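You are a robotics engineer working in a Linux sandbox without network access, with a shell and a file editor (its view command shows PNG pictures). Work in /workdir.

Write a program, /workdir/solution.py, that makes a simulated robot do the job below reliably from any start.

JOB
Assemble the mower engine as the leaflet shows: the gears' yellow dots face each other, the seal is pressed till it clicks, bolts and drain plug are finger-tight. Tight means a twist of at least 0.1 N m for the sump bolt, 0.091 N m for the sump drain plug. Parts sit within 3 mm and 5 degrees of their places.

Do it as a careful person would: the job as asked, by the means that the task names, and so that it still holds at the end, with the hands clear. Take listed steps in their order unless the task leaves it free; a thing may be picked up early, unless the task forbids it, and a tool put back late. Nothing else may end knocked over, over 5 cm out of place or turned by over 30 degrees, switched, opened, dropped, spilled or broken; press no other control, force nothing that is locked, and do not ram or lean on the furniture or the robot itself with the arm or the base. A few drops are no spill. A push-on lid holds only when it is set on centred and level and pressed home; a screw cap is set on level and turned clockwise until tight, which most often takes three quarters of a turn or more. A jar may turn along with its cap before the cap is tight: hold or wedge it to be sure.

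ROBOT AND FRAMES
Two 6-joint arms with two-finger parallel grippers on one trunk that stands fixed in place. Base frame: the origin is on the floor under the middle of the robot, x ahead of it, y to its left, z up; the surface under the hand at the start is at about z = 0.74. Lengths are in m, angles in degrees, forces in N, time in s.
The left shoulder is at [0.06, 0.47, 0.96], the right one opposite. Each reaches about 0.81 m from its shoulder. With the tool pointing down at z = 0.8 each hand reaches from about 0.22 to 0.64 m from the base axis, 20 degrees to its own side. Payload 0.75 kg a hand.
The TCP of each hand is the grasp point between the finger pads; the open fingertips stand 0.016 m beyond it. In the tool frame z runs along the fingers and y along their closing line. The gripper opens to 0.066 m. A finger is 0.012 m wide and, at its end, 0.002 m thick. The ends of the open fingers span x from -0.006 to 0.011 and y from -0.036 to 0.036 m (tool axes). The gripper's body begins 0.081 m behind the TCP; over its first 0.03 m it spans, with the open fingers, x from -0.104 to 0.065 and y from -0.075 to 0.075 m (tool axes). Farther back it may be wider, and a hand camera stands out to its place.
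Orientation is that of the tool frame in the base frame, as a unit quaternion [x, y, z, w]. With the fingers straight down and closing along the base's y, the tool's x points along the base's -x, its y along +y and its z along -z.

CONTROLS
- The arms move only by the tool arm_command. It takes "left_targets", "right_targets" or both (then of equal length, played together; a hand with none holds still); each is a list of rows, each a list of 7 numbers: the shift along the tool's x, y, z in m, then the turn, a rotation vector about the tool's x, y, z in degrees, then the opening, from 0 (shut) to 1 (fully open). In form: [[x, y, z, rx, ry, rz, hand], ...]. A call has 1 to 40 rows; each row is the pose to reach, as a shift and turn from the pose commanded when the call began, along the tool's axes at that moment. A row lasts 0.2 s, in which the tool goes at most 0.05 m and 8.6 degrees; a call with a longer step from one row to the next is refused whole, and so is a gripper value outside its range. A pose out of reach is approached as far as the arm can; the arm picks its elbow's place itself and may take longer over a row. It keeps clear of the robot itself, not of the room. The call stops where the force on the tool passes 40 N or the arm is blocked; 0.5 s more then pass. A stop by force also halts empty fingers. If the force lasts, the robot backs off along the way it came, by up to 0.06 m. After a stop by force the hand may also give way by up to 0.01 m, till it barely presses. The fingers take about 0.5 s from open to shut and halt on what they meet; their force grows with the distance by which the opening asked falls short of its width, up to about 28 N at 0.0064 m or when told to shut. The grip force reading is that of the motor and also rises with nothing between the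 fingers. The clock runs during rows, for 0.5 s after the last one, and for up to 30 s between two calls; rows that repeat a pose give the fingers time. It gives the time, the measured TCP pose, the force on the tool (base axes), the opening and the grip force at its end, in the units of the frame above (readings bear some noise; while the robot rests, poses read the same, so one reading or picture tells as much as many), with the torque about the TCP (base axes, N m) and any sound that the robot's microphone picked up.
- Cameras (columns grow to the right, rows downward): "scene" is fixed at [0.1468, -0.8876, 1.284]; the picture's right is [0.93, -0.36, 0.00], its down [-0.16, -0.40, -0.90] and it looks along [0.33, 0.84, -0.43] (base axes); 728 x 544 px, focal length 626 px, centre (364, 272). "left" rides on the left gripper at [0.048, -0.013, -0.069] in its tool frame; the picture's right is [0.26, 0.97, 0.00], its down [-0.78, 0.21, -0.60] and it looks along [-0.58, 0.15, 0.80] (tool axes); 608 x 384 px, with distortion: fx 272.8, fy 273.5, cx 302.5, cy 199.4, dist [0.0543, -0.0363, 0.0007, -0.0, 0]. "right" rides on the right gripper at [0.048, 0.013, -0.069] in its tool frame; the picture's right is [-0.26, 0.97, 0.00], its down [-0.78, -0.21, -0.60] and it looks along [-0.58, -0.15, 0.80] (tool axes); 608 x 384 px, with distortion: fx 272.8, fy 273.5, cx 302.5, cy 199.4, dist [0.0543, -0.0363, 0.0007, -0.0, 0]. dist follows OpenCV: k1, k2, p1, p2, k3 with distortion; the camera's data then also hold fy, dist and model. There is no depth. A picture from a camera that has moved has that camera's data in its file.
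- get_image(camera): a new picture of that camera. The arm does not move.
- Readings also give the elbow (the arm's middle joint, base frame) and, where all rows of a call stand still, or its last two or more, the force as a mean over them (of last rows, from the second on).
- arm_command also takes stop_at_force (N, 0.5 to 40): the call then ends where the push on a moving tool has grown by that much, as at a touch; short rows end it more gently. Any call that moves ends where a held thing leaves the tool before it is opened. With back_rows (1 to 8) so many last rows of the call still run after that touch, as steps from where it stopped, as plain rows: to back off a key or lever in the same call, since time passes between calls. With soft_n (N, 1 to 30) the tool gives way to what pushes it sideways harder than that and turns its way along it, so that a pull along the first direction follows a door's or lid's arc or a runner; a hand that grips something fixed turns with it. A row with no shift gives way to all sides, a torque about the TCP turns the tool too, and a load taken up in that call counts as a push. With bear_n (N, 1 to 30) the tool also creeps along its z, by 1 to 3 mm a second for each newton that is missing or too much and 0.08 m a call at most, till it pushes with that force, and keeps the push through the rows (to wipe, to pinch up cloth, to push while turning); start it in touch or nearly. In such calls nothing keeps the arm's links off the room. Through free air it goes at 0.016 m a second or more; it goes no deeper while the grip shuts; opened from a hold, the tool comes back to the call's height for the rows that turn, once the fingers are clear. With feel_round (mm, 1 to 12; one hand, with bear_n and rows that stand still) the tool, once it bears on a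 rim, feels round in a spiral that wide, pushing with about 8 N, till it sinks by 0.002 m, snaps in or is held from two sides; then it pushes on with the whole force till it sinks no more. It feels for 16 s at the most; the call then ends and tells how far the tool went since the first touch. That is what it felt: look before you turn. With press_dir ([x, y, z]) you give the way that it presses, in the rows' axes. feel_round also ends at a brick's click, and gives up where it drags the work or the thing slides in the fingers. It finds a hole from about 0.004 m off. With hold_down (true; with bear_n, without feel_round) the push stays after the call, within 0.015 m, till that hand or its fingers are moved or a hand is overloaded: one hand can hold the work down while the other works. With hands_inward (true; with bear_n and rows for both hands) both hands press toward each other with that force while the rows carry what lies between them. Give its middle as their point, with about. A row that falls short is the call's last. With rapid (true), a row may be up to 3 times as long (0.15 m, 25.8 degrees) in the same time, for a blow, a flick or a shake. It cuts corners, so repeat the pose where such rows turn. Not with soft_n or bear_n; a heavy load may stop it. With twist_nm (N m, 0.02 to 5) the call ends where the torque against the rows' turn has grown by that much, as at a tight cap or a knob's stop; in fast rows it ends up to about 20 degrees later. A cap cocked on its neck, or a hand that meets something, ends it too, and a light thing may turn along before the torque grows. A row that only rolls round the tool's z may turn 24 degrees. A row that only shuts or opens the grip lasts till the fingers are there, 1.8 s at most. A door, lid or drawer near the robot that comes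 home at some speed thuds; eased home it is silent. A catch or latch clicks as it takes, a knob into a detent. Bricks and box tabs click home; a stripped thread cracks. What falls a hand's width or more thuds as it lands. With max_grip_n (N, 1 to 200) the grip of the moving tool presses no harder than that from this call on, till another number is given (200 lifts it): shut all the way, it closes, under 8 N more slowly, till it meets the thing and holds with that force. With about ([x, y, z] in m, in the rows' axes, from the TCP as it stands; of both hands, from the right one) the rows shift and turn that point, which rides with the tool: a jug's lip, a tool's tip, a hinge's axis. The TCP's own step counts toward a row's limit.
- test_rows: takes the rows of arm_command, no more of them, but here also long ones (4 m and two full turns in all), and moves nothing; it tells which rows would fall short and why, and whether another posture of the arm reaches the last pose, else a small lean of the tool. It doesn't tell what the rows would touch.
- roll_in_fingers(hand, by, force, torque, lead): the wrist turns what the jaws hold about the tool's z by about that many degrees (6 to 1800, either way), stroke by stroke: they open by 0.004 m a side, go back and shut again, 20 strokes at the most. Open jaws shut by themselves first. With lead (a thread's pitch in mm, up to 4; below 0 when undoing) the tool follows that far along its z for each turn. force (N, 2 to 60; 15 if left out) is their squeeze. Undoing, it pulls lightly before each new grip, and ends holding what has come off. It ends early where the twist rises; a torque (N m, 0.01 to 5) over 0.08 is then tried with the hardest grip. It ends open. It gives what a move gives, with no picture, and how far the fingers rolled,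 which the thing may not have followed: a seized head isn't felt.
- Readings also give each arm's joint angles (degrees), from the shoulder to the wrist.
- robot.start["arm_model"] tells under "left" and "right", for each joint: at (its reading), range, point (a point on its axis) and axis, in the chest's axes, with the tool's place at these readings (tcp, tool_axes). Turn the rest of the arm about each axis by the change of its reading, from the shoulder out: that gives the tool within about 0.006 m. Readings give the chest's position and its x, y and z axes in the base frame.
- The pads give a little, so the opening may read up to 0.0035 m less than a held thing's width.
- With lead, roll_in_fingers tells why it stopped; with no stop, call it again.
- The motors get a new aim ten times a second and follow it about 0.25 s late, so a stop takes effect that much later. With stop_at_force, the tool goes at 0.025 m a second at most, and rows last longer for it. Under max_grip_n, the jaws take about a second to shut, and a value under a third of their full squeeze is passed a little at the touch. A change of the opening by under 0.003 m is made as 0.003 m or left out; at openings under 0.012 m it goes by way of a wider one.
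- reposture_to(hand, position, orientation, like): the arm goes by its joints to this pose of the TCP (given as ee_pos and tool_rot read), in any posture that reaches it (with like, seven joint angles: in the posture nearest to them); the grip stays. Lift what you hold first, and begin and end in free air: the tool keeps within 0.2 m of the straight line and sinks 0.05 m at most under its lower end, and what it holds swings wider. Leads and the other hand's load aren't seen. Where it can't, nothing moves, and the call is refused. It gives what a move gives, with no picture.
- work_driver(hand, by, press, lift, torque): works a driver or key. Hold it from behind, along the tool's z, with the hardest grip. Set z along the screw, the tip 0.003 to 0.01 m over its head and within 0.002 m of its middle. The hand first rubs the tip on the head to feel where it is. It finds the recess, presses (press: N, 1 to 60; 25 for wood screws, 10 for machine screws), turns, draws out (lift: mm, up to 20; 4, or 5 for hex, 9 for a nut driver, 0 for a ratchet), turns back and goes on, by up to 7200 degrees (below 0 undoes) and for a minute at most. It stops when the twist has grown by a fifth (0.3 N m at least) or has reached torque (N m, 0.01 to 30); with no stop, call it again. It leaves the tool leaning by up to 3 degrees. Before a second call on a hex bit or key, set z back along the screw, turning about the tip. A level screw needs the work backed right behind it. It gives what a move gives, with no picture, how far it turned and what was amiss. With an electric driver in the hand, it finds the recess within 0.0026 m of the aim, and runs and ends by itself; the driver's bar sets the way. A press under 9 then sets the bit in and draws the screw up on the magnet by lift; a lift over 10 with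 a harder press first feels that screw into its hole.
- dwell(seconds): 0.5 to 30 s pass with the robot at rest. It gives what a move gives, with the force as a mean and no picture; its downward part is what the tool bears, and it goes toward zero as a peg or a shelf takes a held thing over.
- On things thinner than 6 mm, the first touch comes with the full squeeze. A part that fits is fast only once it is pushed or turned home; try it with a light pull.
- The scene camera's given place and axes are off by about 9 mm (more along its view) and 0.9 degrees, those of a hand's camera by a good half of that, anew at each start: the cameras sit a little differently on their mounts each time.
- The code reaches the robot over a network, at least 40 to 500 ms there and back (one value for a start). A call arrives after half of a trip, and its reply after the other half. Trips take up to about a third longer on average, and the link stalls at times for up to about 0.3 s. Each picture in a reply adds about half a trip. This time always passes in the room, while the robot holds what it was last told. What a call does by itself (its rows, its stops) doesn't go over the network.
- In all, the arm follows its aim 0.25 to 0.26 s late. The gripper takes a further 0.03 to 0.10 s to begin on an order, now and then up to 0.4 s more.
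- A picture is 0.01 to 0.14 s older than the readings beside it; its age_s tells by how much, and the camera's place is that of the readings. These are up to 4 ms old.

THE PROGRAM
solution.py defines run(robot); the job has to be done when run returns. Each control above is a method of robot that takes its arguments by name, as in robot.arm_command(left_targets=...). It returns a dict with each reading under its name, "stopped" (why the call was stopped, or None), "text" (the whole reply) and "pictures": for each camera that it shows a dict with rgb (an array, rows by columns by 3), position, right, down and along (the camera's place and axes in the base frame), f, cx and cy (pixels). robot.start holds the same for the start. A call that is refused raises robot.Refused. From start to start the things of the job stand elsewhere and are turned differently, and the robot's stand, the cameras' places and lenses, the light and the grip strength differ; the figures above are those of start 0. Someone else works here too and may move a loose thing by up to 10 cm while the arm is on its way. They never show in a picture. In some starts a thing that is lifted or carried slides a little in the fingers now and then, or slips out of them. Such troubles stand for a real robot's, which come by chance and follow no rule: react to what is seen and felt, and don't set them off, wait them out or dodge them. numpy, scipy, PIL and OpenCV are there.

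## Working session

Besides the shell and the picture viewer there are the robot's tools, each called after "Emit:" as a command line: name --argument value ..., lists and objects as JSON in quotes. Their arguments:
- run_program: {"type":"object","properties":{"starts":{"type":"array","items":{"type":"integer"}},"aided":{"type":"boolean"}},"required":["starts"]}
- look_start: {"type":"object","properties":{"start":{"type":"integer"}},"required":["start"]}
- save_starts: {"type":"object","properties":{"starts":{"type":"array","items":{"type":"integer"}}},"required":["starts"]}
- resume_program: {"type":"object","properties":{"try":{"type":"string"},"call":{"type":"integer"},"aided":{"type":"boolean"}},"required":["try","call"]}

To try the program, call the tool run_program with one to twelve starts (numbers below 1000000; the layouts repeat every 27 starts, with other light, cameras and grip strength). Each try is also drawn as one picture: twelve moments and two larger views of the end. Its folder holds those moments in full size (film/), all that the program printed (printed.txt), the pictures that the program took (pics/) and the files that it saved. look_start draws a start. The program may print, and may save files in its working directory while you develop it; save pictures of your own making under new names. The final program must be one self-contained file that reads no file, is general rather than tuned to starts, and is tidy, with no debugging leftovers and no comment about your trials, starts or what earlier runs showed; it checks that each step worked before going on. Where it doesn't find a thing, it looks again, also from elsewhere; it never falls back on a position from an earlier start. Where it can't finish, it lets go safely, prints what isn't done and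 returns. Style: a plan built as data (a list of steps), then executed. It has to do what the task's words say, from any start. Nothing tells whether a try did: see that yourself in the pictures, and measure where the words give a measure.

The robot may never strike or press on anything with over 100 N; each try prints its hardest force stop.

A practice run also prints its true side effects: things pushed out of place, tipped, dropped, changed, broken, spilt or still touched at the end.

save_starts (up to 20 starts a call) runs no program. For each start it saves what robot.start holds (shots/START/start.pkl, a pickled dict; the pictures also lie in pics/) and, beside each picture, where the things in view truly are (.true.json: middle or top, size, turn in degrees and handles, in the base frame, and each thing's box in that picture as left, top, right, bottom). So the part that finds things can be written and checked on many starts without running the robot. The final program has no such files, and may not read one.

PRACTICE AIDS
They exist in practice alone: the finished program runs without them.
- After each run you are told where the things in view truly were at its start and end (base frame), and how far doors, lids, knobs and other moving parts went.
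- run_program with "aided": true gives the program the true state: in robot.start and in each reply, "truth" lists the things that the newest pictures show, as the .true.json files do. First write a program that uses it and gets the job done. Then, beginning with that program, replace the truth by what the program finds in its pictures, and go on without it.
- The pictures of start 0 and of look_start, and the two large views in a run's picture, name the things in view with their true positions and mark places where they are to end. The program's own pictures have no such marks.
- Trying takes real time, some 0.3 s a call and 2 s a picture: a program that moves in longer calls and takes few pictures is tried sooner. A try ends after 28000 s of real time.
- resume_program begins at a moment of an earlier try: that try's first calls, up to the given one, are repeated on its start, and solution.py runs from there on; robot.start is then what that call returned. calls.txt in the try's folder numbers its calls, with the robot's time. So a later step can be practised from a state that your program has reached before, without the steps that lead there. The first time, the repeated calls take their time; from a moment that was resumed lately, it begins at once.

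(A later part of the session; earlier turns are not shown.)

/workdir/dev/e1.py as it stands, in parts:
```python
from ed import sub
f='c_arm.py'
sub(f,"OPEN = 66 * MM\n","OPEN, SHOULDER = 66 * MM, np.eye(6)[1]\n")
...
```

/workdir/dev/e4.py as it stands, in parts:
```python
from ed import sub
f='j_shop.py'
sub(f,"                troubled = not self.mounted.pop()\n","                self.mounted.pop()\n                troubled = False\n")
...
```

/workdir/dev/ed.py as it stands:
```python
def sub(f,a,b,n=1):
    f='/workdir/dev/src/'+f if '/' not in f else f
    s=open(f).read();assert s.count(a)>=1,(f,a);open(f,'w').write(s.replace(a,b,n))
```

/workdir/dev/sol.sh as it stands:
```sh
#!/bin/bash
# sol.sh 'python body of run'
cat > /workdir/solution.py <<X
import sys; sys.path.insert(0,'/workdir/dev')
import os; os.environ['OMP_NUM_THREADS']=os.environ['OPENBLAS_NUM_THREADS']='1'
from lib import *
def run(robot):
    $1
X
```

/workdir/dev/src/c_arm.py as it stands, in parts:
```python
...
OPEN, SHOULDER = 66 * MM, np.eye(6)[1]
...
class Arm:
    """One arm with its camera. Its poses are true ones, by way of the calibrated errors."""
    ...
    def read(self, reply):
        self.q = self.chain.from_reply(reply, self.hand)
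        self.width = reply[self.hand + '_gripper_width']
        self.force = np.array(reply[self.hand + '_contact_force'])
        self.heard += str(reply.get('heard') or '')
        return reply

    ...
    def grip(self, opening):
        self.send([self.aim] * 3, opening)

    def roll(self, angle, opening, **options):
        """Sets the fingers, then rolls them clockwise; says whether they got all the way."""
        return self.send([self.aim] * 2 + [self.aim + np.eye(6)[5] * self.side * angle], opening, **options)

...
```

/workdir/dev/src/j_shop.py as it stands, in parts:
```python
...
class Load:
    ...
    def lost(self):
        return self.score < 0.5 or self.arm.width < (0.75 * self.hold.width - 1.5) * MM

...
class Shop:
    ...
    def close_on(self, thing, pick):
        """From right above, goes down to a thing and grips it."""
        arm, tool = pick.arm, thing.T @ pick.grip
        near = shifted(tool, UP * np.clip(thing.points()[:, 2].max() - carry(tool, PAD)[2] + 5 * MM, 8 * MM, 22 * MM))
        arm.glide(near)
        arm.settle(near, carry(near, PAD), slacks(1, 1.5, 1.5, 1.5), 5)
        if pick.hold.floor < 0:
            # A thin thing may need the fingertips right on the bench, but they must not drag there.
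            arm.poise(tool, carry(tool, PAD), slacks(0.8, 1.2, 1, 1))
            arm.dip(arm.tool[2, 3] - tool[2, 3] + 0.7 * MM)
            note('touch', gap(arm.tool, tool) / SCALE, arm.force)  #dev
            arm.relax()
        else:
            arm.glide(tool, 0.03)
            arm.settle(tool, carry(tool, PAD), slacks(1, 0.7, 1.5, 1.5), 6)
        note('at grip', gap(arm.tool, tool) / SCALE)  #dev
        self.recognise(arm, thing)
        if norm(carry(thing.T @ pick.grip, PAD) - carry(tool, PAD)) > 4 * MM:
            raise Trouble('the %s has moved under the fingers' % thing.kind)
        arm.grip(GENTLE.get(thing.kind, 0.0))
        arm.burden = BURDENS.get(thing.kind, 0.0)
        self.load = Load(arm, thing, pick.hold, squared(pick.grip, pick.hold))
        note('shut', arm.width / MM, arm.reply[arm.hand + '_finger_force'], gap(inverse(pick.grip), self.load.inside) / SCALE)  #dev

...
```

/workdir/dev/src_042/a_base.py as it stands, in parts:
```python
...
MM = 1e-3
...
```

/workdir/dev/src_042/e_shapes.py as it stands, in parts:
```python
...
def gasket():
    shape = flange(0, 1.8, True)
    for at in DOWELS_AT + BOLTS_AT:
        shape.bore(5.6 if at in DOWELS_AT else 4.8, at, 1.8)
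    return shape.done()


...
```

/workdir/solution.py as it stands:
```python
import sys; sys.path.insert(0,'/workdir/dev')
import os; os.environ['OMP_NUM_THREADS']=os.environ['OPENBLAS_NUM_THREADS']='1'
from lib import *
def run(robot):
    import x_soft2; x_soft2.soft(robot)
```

```bash
cd /workdir
cd dev; python - <<'E'
from ed import sub
sub('c_arm.py','''    def roll(self, angle''','''    def pinch(self, width):
        """Shuts the fingers softly. Once they are on their way it asks for a little more, or the motor would add a jolt."""
        self.grip(width + 4 * MM)
        self.opening = width + 0.6 * MM
        rows = [[0, 0, 0, 0, 0, 0.2, width / OPEN]] + [[0] * 6 + [self.opening / OPEN]] * 3
        self.reply = self.read(self.robot.arm_command(**{self.hand + '_targets': rows}))
        self.sure = self.sure and not self.reply['stopped']

    def roll(self, angle''')
sub('j_shop.py','''        arm.grip(GENTLE.get(thing.kind, 0.0))
''','''        if thing.kind in GENTLE:
            arm.pinch(GENTLE[thing.kind])
        else:
            arm.grip(0.0)
''')
E
cat t_grip.py; cat src/a_base.py | sed -n '95,206p'
```

```text
from lib import *
for n in map(int,sys.argv[1:]):
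    S=load_shop(n);t=time.time();todo=list(S.things);out=[]
    for st in PLAN:
        c=[k for k in todo if k.kind==st.kind]
        if not c: continue
        _,th,RT=cheapest([(RT.best_pick(DETOUR).cost,th,RT) for th in c for RT in [Routes(S,st,th)]]);todo.remove(th);o=st.kind[:4]+' '
        for k in range(3):
            det=DETOUR*(1+3*k);P=RT.best_pick(det)
            if not np.isfinite(P.cost): o+='FAIL(%.2f,%.2f)'%tuple(th.middle[:2]);break
            o+='%s%.0f%s/%.0f'%(P.arm.hand[0],np.arccos(-(th.T@P.grip)[2,2])/DEG,'(%d,%d)'%(P.hold.floor,P.hold.askew) if P.hold.cost else '',P.cost)
            g=squared(P.grip,P.hold);c0=RT.seating(P.arm,g,P.hold)[0]
            if c0<RT.least+det: break
            c1,T=RT.stopover(P.arm,g,P.hold)
            if c0<c1+det: o+='!';break
            if not np.isfinite(c1): o+='NOSPOT';break
            th.T=T;o+='>'
        out.append(o+' '*int(P.cost>7));th.T=S.place_of(st,st.seat)
    print(n,' '.join(x.strip() for x in out if '>' in x or 'FAIL' in x or 'NOSP' in x or x[-1]==' '),'t%.0f'%(time.time()-t))


def wrap(a, period=2 * np.pi):
    return (a + period / 2) % period - period / 2


def bearing(v):
    return np.arctan2(v[1], v[0])


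def level(a):
    return np.array([np.cos(a), np.sin(a), 0.0])


def lean(T):
    return np.arccos(np.clip(T[2, 2], -1, 1))


def righting(axis, to=UP):
    """The smallest rotation that takes axis to another direction."""
    normal = np.cross(axis, to)
    return rot(unit(normal) * np.arctan2(norm(normal), axis @ to))


def tool_axes(heading, pitch=0.0):
    """Fingers down, the camera facing along heading, the tips swung that way by pitch."""
    return rot_z(heading) @ rot_y(-pitch) @ np.diag([-1.0, 1.0, -1.0])


# ---------------------------------------------------------------------------- kinematics

class Chain:
    """The six joints of one arm: waist, shoulder, elbow, forearm roll, wrist, tool roll."""

    UPPER, BEND, FORE, HAND = np.hypot(0.3, 0.06), np.arctan2(0.06, 0.3), 0.3, 0.1997
    FLANGE = np.array([[0.0, 0, 1], [0, 1, 0], [-1, 0, 0]])
    LOW = np.array([-170, -95, 22, -150, 9, -168]) * DEG
    HIGH = np.array([170, 70, 165, 150, 120, 168]) * DEG

    def __init__(self, side, shoulder):
        self.side, self.shoulder = side, shoulder

    def links(self, q, longer=(0.0, 0.0)):
        """The tool's pose, and each joint's axis and a point on it."""
        s = self.side
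        waist = rot_z(s * q[0])
        elbow = self.shoulder + (waist @ rot_y(q[1] + self.BEND))[:, 2] * (self.UPPER + longer[0])
        fore = waist @ rot_y(q[1] + q[2] - np.pi / 2)
        wrist = elbow + fore[:, 0] * (self.FORE + longer[1])
        rolled = fore @ rot_x(s * q[3])
        hand = rolled @ rot_y(q[4]) @ rot_x(s * q[5])
        axes = np.array([s * UP, waist[:, 1], waist[:, 1], s * fore[:, 0], rolled[:, 1], s * hand[:, 0]])
        points = np.array([self.shoulder, self.shoulder, elbow, wrist, wrist, wrist])
        return pose(wrist + hand[:, 0] * self.HAND, hand @ self.FLANGE), axes, points

    def forward(self, q):
        return self.links(q)[0]

    def jacobian(self, q, point=None):
        T, axes, points = self.links(q)
        return np.vstack([np.cross(axes, (T[:3, 3] if point is None else point) - points).T, axes.T])

    def weight(self, q, burden=0.0):
        """The torque on each joint of the arm's own weight, and of so many kilograms in its fingers."""
        T, axes, points = self.links(q)
        torque = np.zeros(6)
        for mass, centre, joints in ((0.8, (points[1] + points[2]) / 2, 2), (0.6, (points[2] + points[3]) / 2, 3),
                                     (0.7, carry(T, [-0.01, 0, -0.12]), 6), (burden, carry(T, [0, 0, 0.01]), 6)):
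            arm = centre - points
            torque[:joints] += (9.81 * mass * (axes[:, 1] * arm[:, 0] - axes[:, 0] * arm[:, 1]))[:joints]
        return torque

    def strain(self, q, T, burden):
        """The weight's torque on the shoulder, for stacks of joint angles with their poses."""
        elbow = self.UPPER * np.sin(q[..., 1] + self.BEND)
        wrist = elbow + self.FORE * np.sin(q[..., 1] + q[..., 2])
        offset = T[..., :2, 3] - self.shoulder[:2]
        tool = offset[..., 0] * np.cos(q[..., 0]) + offset[..., 1] * np.sin(self.side * q[..., 0])
        return 9.81 * (0.7 * elbow + 0.72 * wrist + (0.28 + burden) * tool)

    def backward(self, T):
        """The joint angles for a pose or a stack of poses, elbow up; not numbers out of reach."""
        w = T[..., :3, 3] - T[..., :3, 2] * self.HAND - self.shoulder
        d = np.where((norm(w) > 0.1) & (norm(w) < self.UPPER + self.FORE), norm(w), np.nan)
        heading = np.arctan2(w[..., 1], w[..., 0])
        at_shoulder = np.arccos((self.UPPER ** 2 + d * d - self.FORE ** 2) / (2 * self.UPPER * d))
        at_elbow = np.arccos((self.UPPER ** 2 + self.FORE ** 2 - d * d) / (2 * self.UPPER * self.FORE))
        shoulder = np.arctan2(norm(w[..., :2]), w[..., 2]) - at_shoulder - self.BEND
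        elbow = np.pi - at_elbow + self.BEND
        c, s, dip = np.cos(heading), np.sin(heading), shoulder + elbow - np.pi / 2
        fore = np.stack([c * np.cos(dip), s * np.cos(dip), -np.sin(dip), -s, c, 0 * c,
                         c * np.sin(dip), s * np.sin(dip), np.cos(dip)], -1).reshape(*d.shape, 3, 3)
        M = fore @ T[..., :3, :3] @ self.FLANGE.T
        return np.stack([self.side * heading, shoulder, elbow, self.side * np.arctan2(M[..., 1, 0], -M[..., 2, 0]),
                         np.arccos(np.clip(M[..., 0, 0], -1, 1)), self.side * np.arctan2(M[..., 0, 1], M[..., 0, 2])], -1)

    def leeway(self, q):
        """How far the joint nearest to the end of its range is from it."""
        return np.nan_to_num(np.minimum(q - self.LOW, self.HIGH - q).min(-1), nan=-1.0)

    def from_reply(self, reply, hand):
        """Joint angles that fit all of a reply's rounded readings best."""
        q = np.array(reply[hand + '_joint angles'])[[0, 1, 3, 4, 5, 6]] * DEG
        read = pose(reply[hand + '_ee_pos'], Rotation.from_quat(reply[hand + '_tool_rot']).as_matrix())
        T, _, points = self.links(q)
        at_elbow = self.jacobian(q, points[2])[:3] * [1, 1, 0, 0, 0, 0]
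        scale = np.repeat([1e4, 8e2], 3)
        A = np.vstack([self.jacobian(q) * scale[:, None], at_elbow * 1e4, np.eye(6) * 1.6e3])
        b = np.r_[gap(T, read) * scale, (reply[hand + '_elbow'] - points[2]) * 1e4, np.zeros(6)]
        return q + np.linalg.lstsq(A, b, rcond=None)[0]
```

```bash
cd /workdir/dev; ./sol.sh "drive(robot)"
```

```text
(no output)
```

Emit:
run_program --starts '[28,29,30,31,32,33,34,35]' --aided true

```text
start 28: the program ran to its end; ended at 1261 s after 755 calls; force stops 0; side effects: none; picture: runs/053_start28/film.png
truly, at the start (base frame, m): timing gear middle [0.268, -0.02, 0.747], turned 146.0 degrees; camshaft middle [0.479, -0.296, 0.783], turned -35.0 degrees; governor gear middle [0.266, -0.188, 0.749], turned 84.0 degrees; governor sleeve middle [0.324, -0.109, 0.749], turned 46.0 degrees; thrust washer middle [0.394, -0.019, 0.741], turned 170.0 degrees; ball bearing middle [0.285, -0.326, 0.746], turned -164.0 degrees; dowel pin middle [0.655, -0.212, 0.75], turned -88.0 degrees; dowel pin middle [0.268, 0.037, 0.75], turned -26.0 degrees; sump gasket middle [0.347, 0.395, 0.755], turned -71.0 degrees; sump cover middle [0.592, 0.433, 0.76], turned 168.0 degrees; drive pulley middle [0.366, -0.357, 0.751], turned -158.0 degrees; oil seal middle [0.258, 0.113, 0.744], turned -28.0 degrees; sump drain plug middle [0.483, -0.041, 0.75], turned -172.0 degrees; sump bolt middle [0.537, -0.011, 0.747], turned -143.0 degrees; sump bolt middle [0.502, 0.209, 0.747], turned -70.0 degrees; sump bolt middle [0.552, 0.061, 0.747], turned 61.0 degrees
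truly, at the end (base frame, m): timing gear middle [0.395, 0.135, 0.809], turned -66.0 degrees; camshaft middle [0.42, 0.082, 0.804], turned -66.0 degrees; governor gear middle [0.358, 0.087, 0.812], turned -16.0 degrees; governor sleeve middle [0.359, 0.087, 0.823], turned -89.0 degrees; ball bearing middle [0.395, 0.135, 0.824], turned -163.0 degrees; dowel pin middle [0.437, -0.004, 0.745], turned -88.0 degrees; sump gasket middle [0.347, 0.395, 0.755], turned -71.0 degrees; sump cover middle [0.592, 0.433, 0.76], turned 168.0 degrees; drive pulley middle [0.366, -0.357, 0.751], turned -158.0 degrees; oil seal middle [0.258, 0.113, 0.744], turned -28.0 degrees; sump drain plug middle [0.483, -0.041, 0.75], turned -172.0 degrees; sump bolt middle [0.537, -0.011, 0.747], turned -143.0 degrees; sump bolt middle [0.552, 0.061, 0.747], turned 61.0 degrees; sump bolt middle [0.584, 0.126, 0.747], turned -57.0 degrees; gasket rest middle [0.349, 0.391, 0.747], turned -71.0 degrees; washer rest middle [0.385, -0.285, 0.746], turned -90.0 degrees
Trouble: the dowel does not show in its place.
Trouble: no hand can bring the dowel to its place.
Trouble: no hand can bring the dowel to its place.
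Trouble: no hand can bring the dowel to its place.
Trouble: no hand can bring the dowel to its place.
failed 7 dowel the dowel could not be fitted

start 29: the program ran to its end; ended at 2508 s after 1124 calls; force stops 0; side effects: none; picture: runs/053_start29/film.png
truly, at the start (base frame, m): timing gear middle [0.366, 0.011, 0.747], turned 128.0 degrees; camshaft middle [0.592, -0.572, 0.778], turned 169.0 degrees; governor gear middle [0.492, -0.551, 0.749], turned 103.0 degrees; governor sleeve middle [0.657, -0.268, 0.749], turned -7.0 degrees; thrust washer middle [0.468, -0.425, 0.741], turned -84.0 degrees; ball bearing middle [0.358, -0.104, 0.746], turned 103.0 degrees; dowel pin middle [0.468, -0.319, 0.75], turned 141.0 degrees; dowel pin middle [0.646, -0.129, 0.75], turned -119.0 degrees; sump gasket middle [0.457, 0.203, 0.755], turned -91.0 degrees; sump cover middle [0.669, 0.211, 0.76], turned -73.0 degrees; drive pulley middle [0.403, -0.397, 0.751], turned 83.0 degrees; oil seal middle [0.4, -0.237, 0.744], turned -160.0 degrees; sump drain plug middle [0.379, -0.297, 0.75], turned 109.0 degrees; sump bolt middle [0.71, -0.402, 0.746], turned -1.0 degrees; sump bolt middle [0.363, -0.495, 0.746], turned 129.0 degrees; sump bolt middle [0.511, -0.204, 0.747], turned 164.0 degrees
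truly, at the end (base frame, m): camshaft middle [0.52, -0.118, 0.804], turned -65.0 degrees; dowel pin middle [0.501, -0.006, 0.813], turned 77.0 degrees; dowel pin middle [0.492, -0.164, 0.813], turned -32.0 degrees; sump gasket middle [0.496, -0.086, 0.813], turned -90.0 degrees; sump cover middle [0.497, -0.082, 0.866], turned -92.0 degrees; drive pulley middle [0.403, -0.397, 0.751], turned 83.0 degrees; oil seal middle [0.4, -0.237, 0.744], turned -160.0 degrees; sump drain plug middle [0.379, -0.297, 0.75], turned 109.0 degrees; sump bolt middle [0.71, -0.402, 0.746], turned -1.0 degrees; sump bolt middle [0.363, -0.495, 0.746], turned 129.0 degrees; sump bolt middle [0.511, -0.204, 0.747], turned 164.0 degrees; sump bolt middle [0.577, -0.231, 0.747], turned -31.0 degrees; washer rest middle [0.485, -0.485, 0.746], turned -90.0 degrees; bolt rack middle [0.577, -0.375, 0.756], turned -90.0 degrees; gasket rest middle [0.457, 0.199, 0.747], turned -91.0 degrees
Trouble: the cover does not go in.
Trouble: the cover does not show in its place.
Trouble: the cover is not to be seen.
Trouble: the cover is not to be seen.
Trouble: the cover is not to be seen.
failed 9 cover the cover could not be fitted

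start 30: the program ran to its end; ended at 1167 s after 585 calls; force stops 0; side effects: none; picture: runs/053_start30/film.png
truly, at the start (base frame, m): timing gear middle [0.431, -0.2, 0.747], turned -153.0 degrees; camshaft middle [0.643, -0.378, 0.778], turned 62.0 degrees; governor gear middle [0.609, -0.122, 0.749], turned 91.0 degrees; governor sleeve middle [0.516, -0.434, 0.749], turned 118.0 degrees; thrust washer middle [0.43, -0.125, 0.741], turned -10.0 degrees; ball bearing middle [0.534, 0.173, 0.746], turned -38.0 degrees; dowel pin middle [0.559, -0.444, 0.75], turned 126.0 degrees; dowel pin middle [0.401, -0.267, 0.75], turned -92.0 degrees; sump gasket middle [0.377, 0.305, 0.755], turned -84.0 degrees; sump cover middle [0.664, 0.33, 0.76], turned -114.0 degrees; drive pulley middle [0.327, -0.439, 0.751], turned 175.0 degrees; oil seal middle [0.317, -0.353, 0.744], turned -114.0 degrees; sump drain plug middle [0.337, -0.234, 0.75], turned 18.0 degrees; sump bolt middle [0.427, -0.329, 0.746], turned -43.0 degrees; sump bolt middle [0.452, 0.155, 0.746], turned -86.0 degrees; sump bolt middle [0.357, -0.162, 0.747], turned -169.0 degrees
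truly, at the end (base frame, m): timing gear middle [0.445, 0.036, 0.809], turned -65.0 degrees; camshaft middle [0.47, -0.018, 0.804], turned -63.0 degrees; governor gear middle [0.409, -0.012, 0.812], turned 91.0 degrees; governor sleeve middle [0.408, -0.012, 0.823], turned -151.0 degrees; thrust washer middle [0.446, 0.036, 0.856], turned -30.0 degrees; ball bearing middle [0.534, 0.173, 0.746], turned -38.0 degrees; dowel pin middle [0.559, -0.444, 0.75], turned 126.0 degrees; dowel pin middle [0.401, -0.267, 0.75], turned -92.0 degrees; sump gasket middle [0.377, 0.305, 0.755], turned -84.0 degrees; sump cover middle [0.664, 0.33, 0.76], turned -114.0 degrees; drive pulley middle [0.327, -0.439, 0.751], turned 175.0 degrees; oil seal middle [0.317, -0.353, 0.744], turned -114.0 degrees; sump drain plug middle [0.337, -0.234, 0.75], turned 18.0 degrees; sump bolt middle [0.427, -0.329, 0.746], turned -43.0 degrees; sump bolt middle [0.452, 0.155, 0.746], turned -86.0 degrees; sump bolt middle [0.357, -0.162, 0.747], turned -169.0 degrees
Trouble: the right arm is held up.
Trouble: the washer is not to be seen.
Trouble: the washer is not to be seen.
Trouble: the washer is not to be seen.
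Trouble: the washer is not to be seen.
failed 4 washer the washer could not be fitted

start 31: the program ran to its end; ended at 847 s after 379 calls; force stops 0; side effects: none; picture: runs/053_start31/film.png
truly, at the start (base frame, m): timing gear middle [0.26, -0.108, 0.747], turned 165.0 degrees; camshaft middle [0.522, -0.57, 0.778], turned 16.0 degrees; governor gear middle [0.314, -0.467, 0.749], turned 124.0 degrees; governor sleeve middle [0.291, -0.554, 0.749], turned 112.0 degrees; thrust washer middle [0.389, -0.548, 0.741], turned 93.0 degrees; ball bearing middle [0.345, -0.343, 0.746], turned -87.0 degrees; dowel pin middle [0.264, -0.176, 0.75], turned 145.0 degrees; dowel pin middle [0.262, -0.252, 0.75], turned 12.0 degrees; sump gasket middle [0.339, 0.195, 0.755], turned -99.0 degrees; sump cover middle [0.558, 0.199, 0.76], turned -98.0 degrees; drive pulley middle [0.38, -0.256, 0.751], turned 173.0 degrees; oil seal middle [0.302, -0.233, 0.744], turned 6.0 degrees; sump drain plug middle [0.54, -0.153, 0.75], turned -6.0 degrees; sump bolt middle [0.46, 0.04, 0.746], turned 87.0 degrees; sump bolt middle [0.415, -0.332, 0.746], turned 117.0 degrees; sump bolt middle [0.594, -0.446, 0.747], turned -59.0 degrees
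truly, at the end (base frame, m): timing gear middle [0.26, -0.108, 0.747], turned 165.0 degrees; camshaft middle [0.522, -0.57, 0.778], turned 16.0 degrees; governor gear middle [0.314, -0.467, 0.749], turned 124.0 degrees; governor sleeve middle [0.291, -0.554, 0.749], turned 112.0 degrees; thrust washer middle [0.389, -0.548, 0.741], turned 93.0 degrees; ball bearing middle [0.345, -0.343, 0.746], turned -87.0 degrees; dowel pin middle [0.264, -0.176, 0.75], turned 145.0 degrees; dowel pin middle [0.262, -0.252, 0.75], turned 12.0 degrees; sump gasket middle [0.339, 0.195, 0.755], turned -99.0 degrees; sump cover middle [0.558, 0.199, 0.76], turned -98.0 degrees; drive pulley middle [0.38, -0.256, 0.751], turned 173.0 degrees; oil seal middle [0.302, -0.233, 0.744], turned 6.0 degrees; sump drain plug middle [0.54, -0.153, 0.75], turned -6.0 degrees; sump bolt middle [0.46, 0.04, 0.746], turned 87.0 degrees; sump bolt middle [0.415, -0.332, 0.746], turned 117.0 degrees; sump bolt middle [0.594, -0.446, 0.747], turned -59.0 degrees
Trouble: the timing gear is not to be seen.
Trouble: the timing gear is not where it was.
Trouble: the timing gear is not to be seen.
Trouble: the timing gear is not where it was.
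Trouble: the timing gear is not where it was.
failed 0 timing gear the timing gear could not be fitted

start 32: the program ran to its end; ended at 1014 s after 487 calls; force stops 0; side effects: none; picture: runs/053_start32/film.png
truly, at the start (base frame, m): timing gear middle [0.601, -0.142, 0.747], turned 157.0 degrees; camshaft middle [0.554, -0.473, 0.778], turned -76.0 degrees; governor gear middle [0.366, -0.385, 0.749], turned 124.0 degrees; governor sleeve middle [0.312, -0.197, 0.749], turned 48.0 degrees; thrust washer middle [0.361, -0.204, 0.741], turned -53.0 degrees; ball bearing middle [0.326, -0.277, 0.746], turned -65.0 degrees; dowel pin middle [0.531, -0.162, 0.75], turned -13.0 degrees; dowel pin middle [0.451, -0.397, 0.754], turned 94.0 degrees; sump gasket middle [0.414, 0.235, 0.755], turned -125.0 degrees; sump cover middle [0.678, 0.283, 0.76], turned 149.0 degrees; drive pulley middle [0.453, -0.511, 0.751], turned -22.0 degrees; oil seal middle [0.674, -0.373, 0.744], turned 150.0 degrees; sump drain plug middle [0.654, -0.406, 0.75], turned 56.0 degrees; sump bolt middle [0.345, -0.137, 0.746], turned 154.0 degrees; sump bolt middle [0.316, 0.055, 0.747], turned -68.0 degrees; sump bolt middle [0.442, -0.22, 0.747], turned -92.0 degrees
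truly, at the end (base frame, m): timing gear middle [0.445, -0.015, 0.809], turned -65.0 degrees; camshaft middle [0.47, -0.068, 0.804], turned -66.0 degrees; governor gear middle [0.409, -0.062, 0.812], turned 34.0 degrees; governor sleeve middle [0.312, -0.197, 0.749], turned 48.0 degrees; thrust washer middle [0.361, -0.204, 0.741], turned -53.0 degrees; ball bearing middle [0.326, -0.277, 0.746], turned -65.0 degrees; dowel pin middle [0.531, -0.162, 0.75], turned -13.0 degrees; dowel pin middle [0.451, -0.397, 0.754], turned 94.0 degrees; sump gasket middle [0.414, 0.235, 0.755], turned -125.0 degrees; sump cover middle [0.678, 0.283, 0.76], turned 149.0 degrees; drive pulley middle [0.453, -0.511, 0.751], turned -22.0 degrees; oil seal middle [0.674, -0.373, 0.744], turned 150.0 degrees; sump drain plug middle [0.654, -0.406, 0.75], turned 56.0 degrees; sump bolt middle [0.345, -0.137, 0.746], turned 154.0 degrees; sump bolt middle [0.316, 0.055, 0.747], turned -68.0 degrees; sump bolt middle [0.442, -0.22, 0.747], turned -92.0 degrees
Trouble: the right arm was stopped on its way.
Trouble: the governor gear is not to be seen.
Trouble: the governor gear is not to be seen.
Trouble: the governor gear is not to be seen.
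Trouble: the governor gear is not to be seen.
failed 2 governor gear the governor gear could not be fitted

start 33: the program ran to its end; ended at 899 s after 364 calls; force stops 0; side effects: none; picture: runs/053_start33/film.png
truly, at the start (base frame, m): timing gear middle [0.278, -0.077, 0.747], turned 128.0 degrees; camshaft middle [0.482, -0.058, 0.778], turned 109.0 degrees; governor gear middle [0.384, -0.101, 0.749], turned -48.0 degrees; governor sleeve middle [0.339, -0.381, 0.749], turned 82.0 degrees; thrust washer middle [0.352, -0.274, 0.741], turned 156.0 degrees; ball bearing middle [0.264, 0.163, 0.746], turned -12.0 degrees; dowel pin middle [0.531, -0.411, 0.75], turned -6.0 degrees; dowel pin middle [0.573, -0.027, 0.75], turned 175.0 degrees; sump gasket middle [0.377, 0.357, 0.755], turned -62.0 degrees; sump cover middle [0.604, 0.337, 0.76], turned -173.0 degrees; drive pulley middle [0.29, -0.349, 0.751], turned 88.0 degrees; oil seal middle [0.703, -0.325, 0.744], turned 109.0 degrees; sump drain plug middle [0.48, -0.41, 0.75], turned 68.0 degrees; sump bolt middle [0.359, -0.421, 0.746], turned -147.0 degrees; sump bolt middle [0.485, -0.364, 0.746], turned -140.0 degrees; sump bolt middle [0.263, -0.151, 0.747], turned -120.0 degrees
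truly, at the end (base frame, m): timing gear middle [0.278, -0.077, 0.747], turned 128.0 degrees; camshaft middle [0.482, -0.058, 0.778], turned 109.0 degrees; governor gear middle [0.384, -0.101, 0.749], turned -48.0 degrees; governor sleeve middle [0.339, -0.381, 0.749], turned 82.0 degrees; thrust washer middle [0.352, -0.274, 0.741], turned 156.0 degrees; ball bearing middle [0.264, 0.163, 0.746], turned -12.0 degrees; dowel pin middle [0.531, -0.411, 0.75], turned -6.0 degrees; dowel pin middle [0.573, -0.027, 0.75], turned 175.0 degrees; sump gasket middle [0.377, 0.357, 0.755], turned -62.0 degrees; sump cover middle [0.604, 0.337, 0.76], turned -173.0 degrees; drive pulley middle [0.29, -0.349, 0.751], turned 88.0 degrees; oil seal middle [0.703, -0.325, 0.744], turned 109.0 degrees; sump drain plug middle [0.48, -0.41, 0.75], turned 68.0 degrees; sump bolt middle [0.359, -0.421, 0.746], turned -147.0 degrees; sump bolt middle [0.485, -0.364, 0.746], turned -140.0 degrees; sump bolt middle [0.263, -0.151, 0.747], turned -120.0 degrees
Trouble: the timing gear is not to be seen.
Trouble: the timing gear is not to be seen.
Trouble: the timing gear is not to be seen.
Trouble: the timing gear is not to be seen.
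Trouble: the timing gear is not to be seen.
failed 0 timing gear the timing gear could not be fitted

start 34: the program ran to its end; ended at 1931 s after 949 calls; force stops 0; side effects: none; picture: runs/053_start34/film.png
truly, at the start (base frame, m): timing gear middle [0.618, -0.175, 0.747], turned -110.0 degrees; camshaft middle [0.564, -0.331, 0.778], turned 91.0 degrees; governor gear middle [0.322, -0.185, 0.749], turned -92.0 degrees; governor sleeve middle [0.431, -0.394, 0.749], turned -49.0 degrees; thrust washer middle [0.392, -0.131, 0.741], turned 80.0 degrees; ball bearing middle [0.314, 0.038, 0.746], turned -105.0 degrees; dowel pin middle [0.539, -0.408, 0.75], turned 111.0 degrees; dowel pin middle [0.357, -0.267, 0.75], turned -9.0 degrees; sump gasket middle [0.398, 0.311, 0.755], turned -93.0 degrees; sump cover middle [0.618, 0.371, 0.76], turned 98.0 degrees; drive pulley middle [0.318, -0.384, 0.751], turned 15.0 degrees; oil seal middle [0.422, -0.201, 0.744], turned 137.0 degrees; sump drain plug middle [0.309, -0.024, 0.75], turned 34.0 degrees; sump bolt middle [0.618, -0.025, 0.747], turned 128.0 degrees; sump bolt middle [0.645, -0.261, 0.747], turned -136.0 degrees; sump bolt middle [0.561, -0.034, 0.747], turned -131.0 degrees
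truly, at the end (base frame, m): sump gasket middle [0.447, 0.065, 0.813], turned -90.0 degrees; sump cover middle [0.447, 0.065, 0.834], turned -90.0 degrees; drive pulley middle [0.318, -0.384, 0.751], turned 15.0 degrees; oil seal middle [0.422, -0.201, 0.744], turned 137.0 degrees; sump drain plug middle [0.309, -0.024, 0.75], turned 34.0 degrees; sump bolt middle [0.618, -0.025, 0.747], turned 128.0 degrees; sump bolt middle [0.507, -0.007, 0.832], turned -91.0 degrees; sump bolt middle [0.561, -0.034, 0.747], turned -131.0 degrees; sump bolt middle [0.399, 0.122, 0.825], turned -135.0 degrees; bolt rack middle [0.512, -0.212, 0.756], turned -92.0 degrees; engine leaflet middle [0.764, -0.005, 0.873], turned -90.0 degrees; gasket rest middle [0.399, 0.306, 0.747], turned -93.0 degrees; washer rest middle [0.435, -0.335, 0.746], turned -90.0 degrees
Trouble: the bearing is not in the fingers.
Trouble: the cover is not in the fingers.
Trouble: no hand reaches the engine.
Trouble: no hand reaches the engine.
Trouble: no hand reaches the engine.
Trouble: no hand reaches the engine.
Trouble: no hand reaches the engine.
failed 11 bolt the bolt could not be fitted

start 35: the program ran to its end; ended at 1294 s after 509 calls; force stops 0; side effects: none; picture: runs/053_start35/film.png
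truly, at the start (base frame, m): timing gear middle [0.502, -0.3, 0.747], turned -29.0 degrees; camshaft middle [0.606, 0.061, 0.778], turned 91.0 degrees; governor gear middle [0.325, 0.194, 0.749], turned 80.0 degrees; governor sleeve middle [0.432, -0.123, 0.749], turned 92.0 degrees; thrust washer middle [0.355, -0.007, 0.741], turned -42.0 degrees; ball bearing middle [0.446, -0.048, 0.746], turned 5.0 degrees; dowel pin middle [0.362, -0.124, 0.75], turned 36.0 degrees; dowel pin middle [0.317, 0.076, 0.75], turned 60.0 degrees; sump gasket middle [0.425, 0.47, 0.755], turned -94.0 degrees; sump cover middle [0.67, 0.49, 0.76], turned 131.0 degrees; drive pulley middle [0.327, -0.307, 0.751], turned -166.0 degrees; oil seal middle [0.353, 0.026, 0.745], turned -2.0 degrees; sump drain plug middle [0.354, -0.178, 0.75], turned 174.0 degrees; sump bolt middle [0.426, 0.038, 0.747], turned -27.0 degrees; sump bolt middle [0.308, -0.151, 0.747], turned 95.0 degrees; sump bolt middle [0.611, -0.019, 0.747], turned -39.0 degrees
truly, at the end (base frame, m): timing gear middle [0.445, 0.186, 0.809], turned -66.0 degrees; camshaft middle [0.541, 0.47, 0.772], turned -151.0 degrees; governor gear middle [0.325, 0.194, 0.749], turned 80.0 degrees; governor sleeve middle [0.432, -0.123, 0.749], turned 92.0 degrees; thrust washer middle [0.355, -0.007, 0.741], turned -42.0 degrees; ball bearing middle [0.446, -0.048, 0.746], turned 5.0 degrees; dowel pin middle [0.362, -0.124, 0.75], turned 36.0 degrees; dowel pin middle [0.317, 0.076, 0.75], turned 60.0 degrees; sump gasket middle [0.425, 0.47, 0.755], turned -94.0 degrees; sump cover middle [0.674, 0.494, 0.76], turned 128.0 degrees; drive pulley middle [0.327, -0.307, 0.751], turned -166.0 degrees; oil seal middle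 [0.353, 0.026, 0.745], turned -2.0 degrees; sump drain plug middle [0.354, -0.178, 0.75], turned 174.0 degrees; sump bolt middle [0.426, 0.038, 0.747], turned -27.0 degrees; sump bolt middle [0.308, -0.151, 0.747], turned 95.0 degrees; sump bolt middle [0.611, -0.019, 0.747], turned -39.0 degrees
Trouble: the camshaft is not in the fingers.
Trouble: the camshaft is not where it was.
Trouble: no hand can bring the camshaft to its place.
Trouble: no hand can bring the camshaft to its place.
Trouble: the camshaft is not to be seen.
failed 1 camshaft the camshaft could not be fitted
```

```bash
cd /workdir
cat dev/lg.sh; for s in 28 29 30 31 32 33 34 35; do echo "== $s"; grep -a ready runs/053_start$s/log.txt | cut -c1-260; done; W=150 dev/lg.sh 053_start31 0 400 'xxxx' | head -30;  W=150 dev/lg.sh 053_start33 0 400 'xxxx' | head -12
```

```text
#!/bin/bash
# lg.sh RUN [from-step [to-step]] [grep -v pattern]
awk -v a=${2:-0} -v b=${3:-99} '/=====/{s=($4=="end")?99:$4} s>=a&&s<=b' /workdir/runs/$1/log.txt | grep -v "JOINTS ALLOW\|torque grew" | grep -v "${4:-zzzz}" | sed 's/-0\.0\([] ]\)/0\1/g; s/ 0\.0\([] ]\)/ 0\1/g; s/\[0\.0 /[0 /; s/^ *//; s/^\([0-9]*\) *[0-9]* /\1 /' | cut -c1-${W:-140}
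== 28
  75   141 ready 22 (dowel 0.73)
== 29
  76   143 ready 22 (leaflet 0.82) (timing gear 0.68) (dowel 0.84)
== 30
  76   161 ready 22
== 31
  75   137 ready 11 (crankcase 0.70) (pulley 0.61) (governor gear 0.66) (plug 0.59) (washer stand 0.78) (bolt 0.73)
== 32
  76   154 ready 22 (camshaft 0.85) (timing gear 0.84) (seal 0.84) (governor gear 0.81) (plug 0.65)
== 33
  76   162 ready 18 (camshaft 0.60) (bearing 0.59) (washer 0.79)
== 34
  76   139 ready 22 (timing gear 0.82) (bolt 0.84) (bolt 0.82)
== 35
  76   145 ready 22
75 ready 11 (crankcase 0.70) (pulley 0.61) (governor gear 0.66) (plug 0.59) (washer stand 0.78) (bolt 0.73)
75 ===== 0 timing gear real 517 cpu 141
75 TROUBLE the timing gear is not to be seen
147 stock pulley [0.4 -0.2 0.8] 0.44
147 stock governor gear [0.3 -0.4 0.7] 0.67
147 stock plug [0.5 -0.1 0.8] 0.66
147 stock bolt [0.5 0 0.7] 0.73
147 found (leaflet [691.3 -136.7 868.2] 0.00 0.68) (timing gear [259.8 -104.9 747.1] 0.00 0.64) (governor gear [305.6 -448.7 757.1] 4.73 0.66) (plug [
147 pick timing gear right 0.15 H(4,0,0) 0.00
149 recognise timing gear [3.8 -0.1 0 0.0 0 -4.2] 0.70 #1
151 at grip [-0.6 -0.3 0.2 -0.1 0.1 0.1]
152 recognise timing gear [2.3 -2.9 0 0.0 0 -0.1] 0.56 #2
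152 TROUBLE the timing gear is not where it was
225 stock timing gear [0.3 -0.1 0.7] 0.32
225 stock governor gear [0.3 -0.4 0.8] 0.65
225 stock plug [0.4 -0.2 0.7] 0.41
225 stock bolt [0.5 0 0.7] 0.70
225 found (pulley [374.8 -242.2 761.6] 1.66 0.60) (governor gear [308.5 -448.1 749.6] 0.00 0.65) (plug [528.8 -141.8 749.8] 0.00 0.61) (bolt [458.6 43
225 TROUBLE the timing gear is not to be seen
297 stock gasket [0.3 0.2 0.8] 0.79
297 stock dowel [0.5 0.2 0.8] 0.67
297 stock pulley [0.4 -0.2 0.8] 0.44
297 stock governor gear [0.3 -0.4 0.7] 0.67
297 stock plug [0.5 -0.1 0.7] 0.54
297 stock bolt [0.5 0 0.7] 0.72
297 stock bolt [0.4 -0.3 0.7] 0.58
297 stock bolt [0.5 -0.2 0.7] 0.32
297 stock bolt [0.5 -0.2 0.8] 0.46
297 found (gasket [336.5 198.3 754.4] 0.21 0.76) (timing gear [259.8 -104.9 746.9] 0.00 0.78) (governor gear [315.0 -462.2 749.4] 0.00 0.66) (plug [53
297 pick timing gear right 0.15 H(4,0,0) 0.00
76 ready 18 (camshaft 0.60) (bearing 0.59) (washer 0.79)
76 ===== 0 timing gear real 518 cpu 121
76 TROUBLE the timing gear is not to be seen
148 stock camshaft [0.4 0 0.8] 0.70
148 stock bearing [0.7 -0.3 0.7] 0.61
148 stock washer [0.4 -0.3 0.7] 0.72
148 stock dowel [0.6 0 0.8] 0.86
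148 found (camshaft [419.8 -5.7 786.2] 126.33 0.68) (bearing [702.5 -331.0 746.1] 0.00 0.60) (washer [353.1 -274.9 741.2] 0.00 0.72)
148 TROUBLE the timing gear is not to be seen
220 stock dowel [0.6 0 0.8] 0.89
220 stock camshaft [0.4 0 0.8] 0.63
220 stock bearing [0.7 -0.3 0.7] 0.61
```

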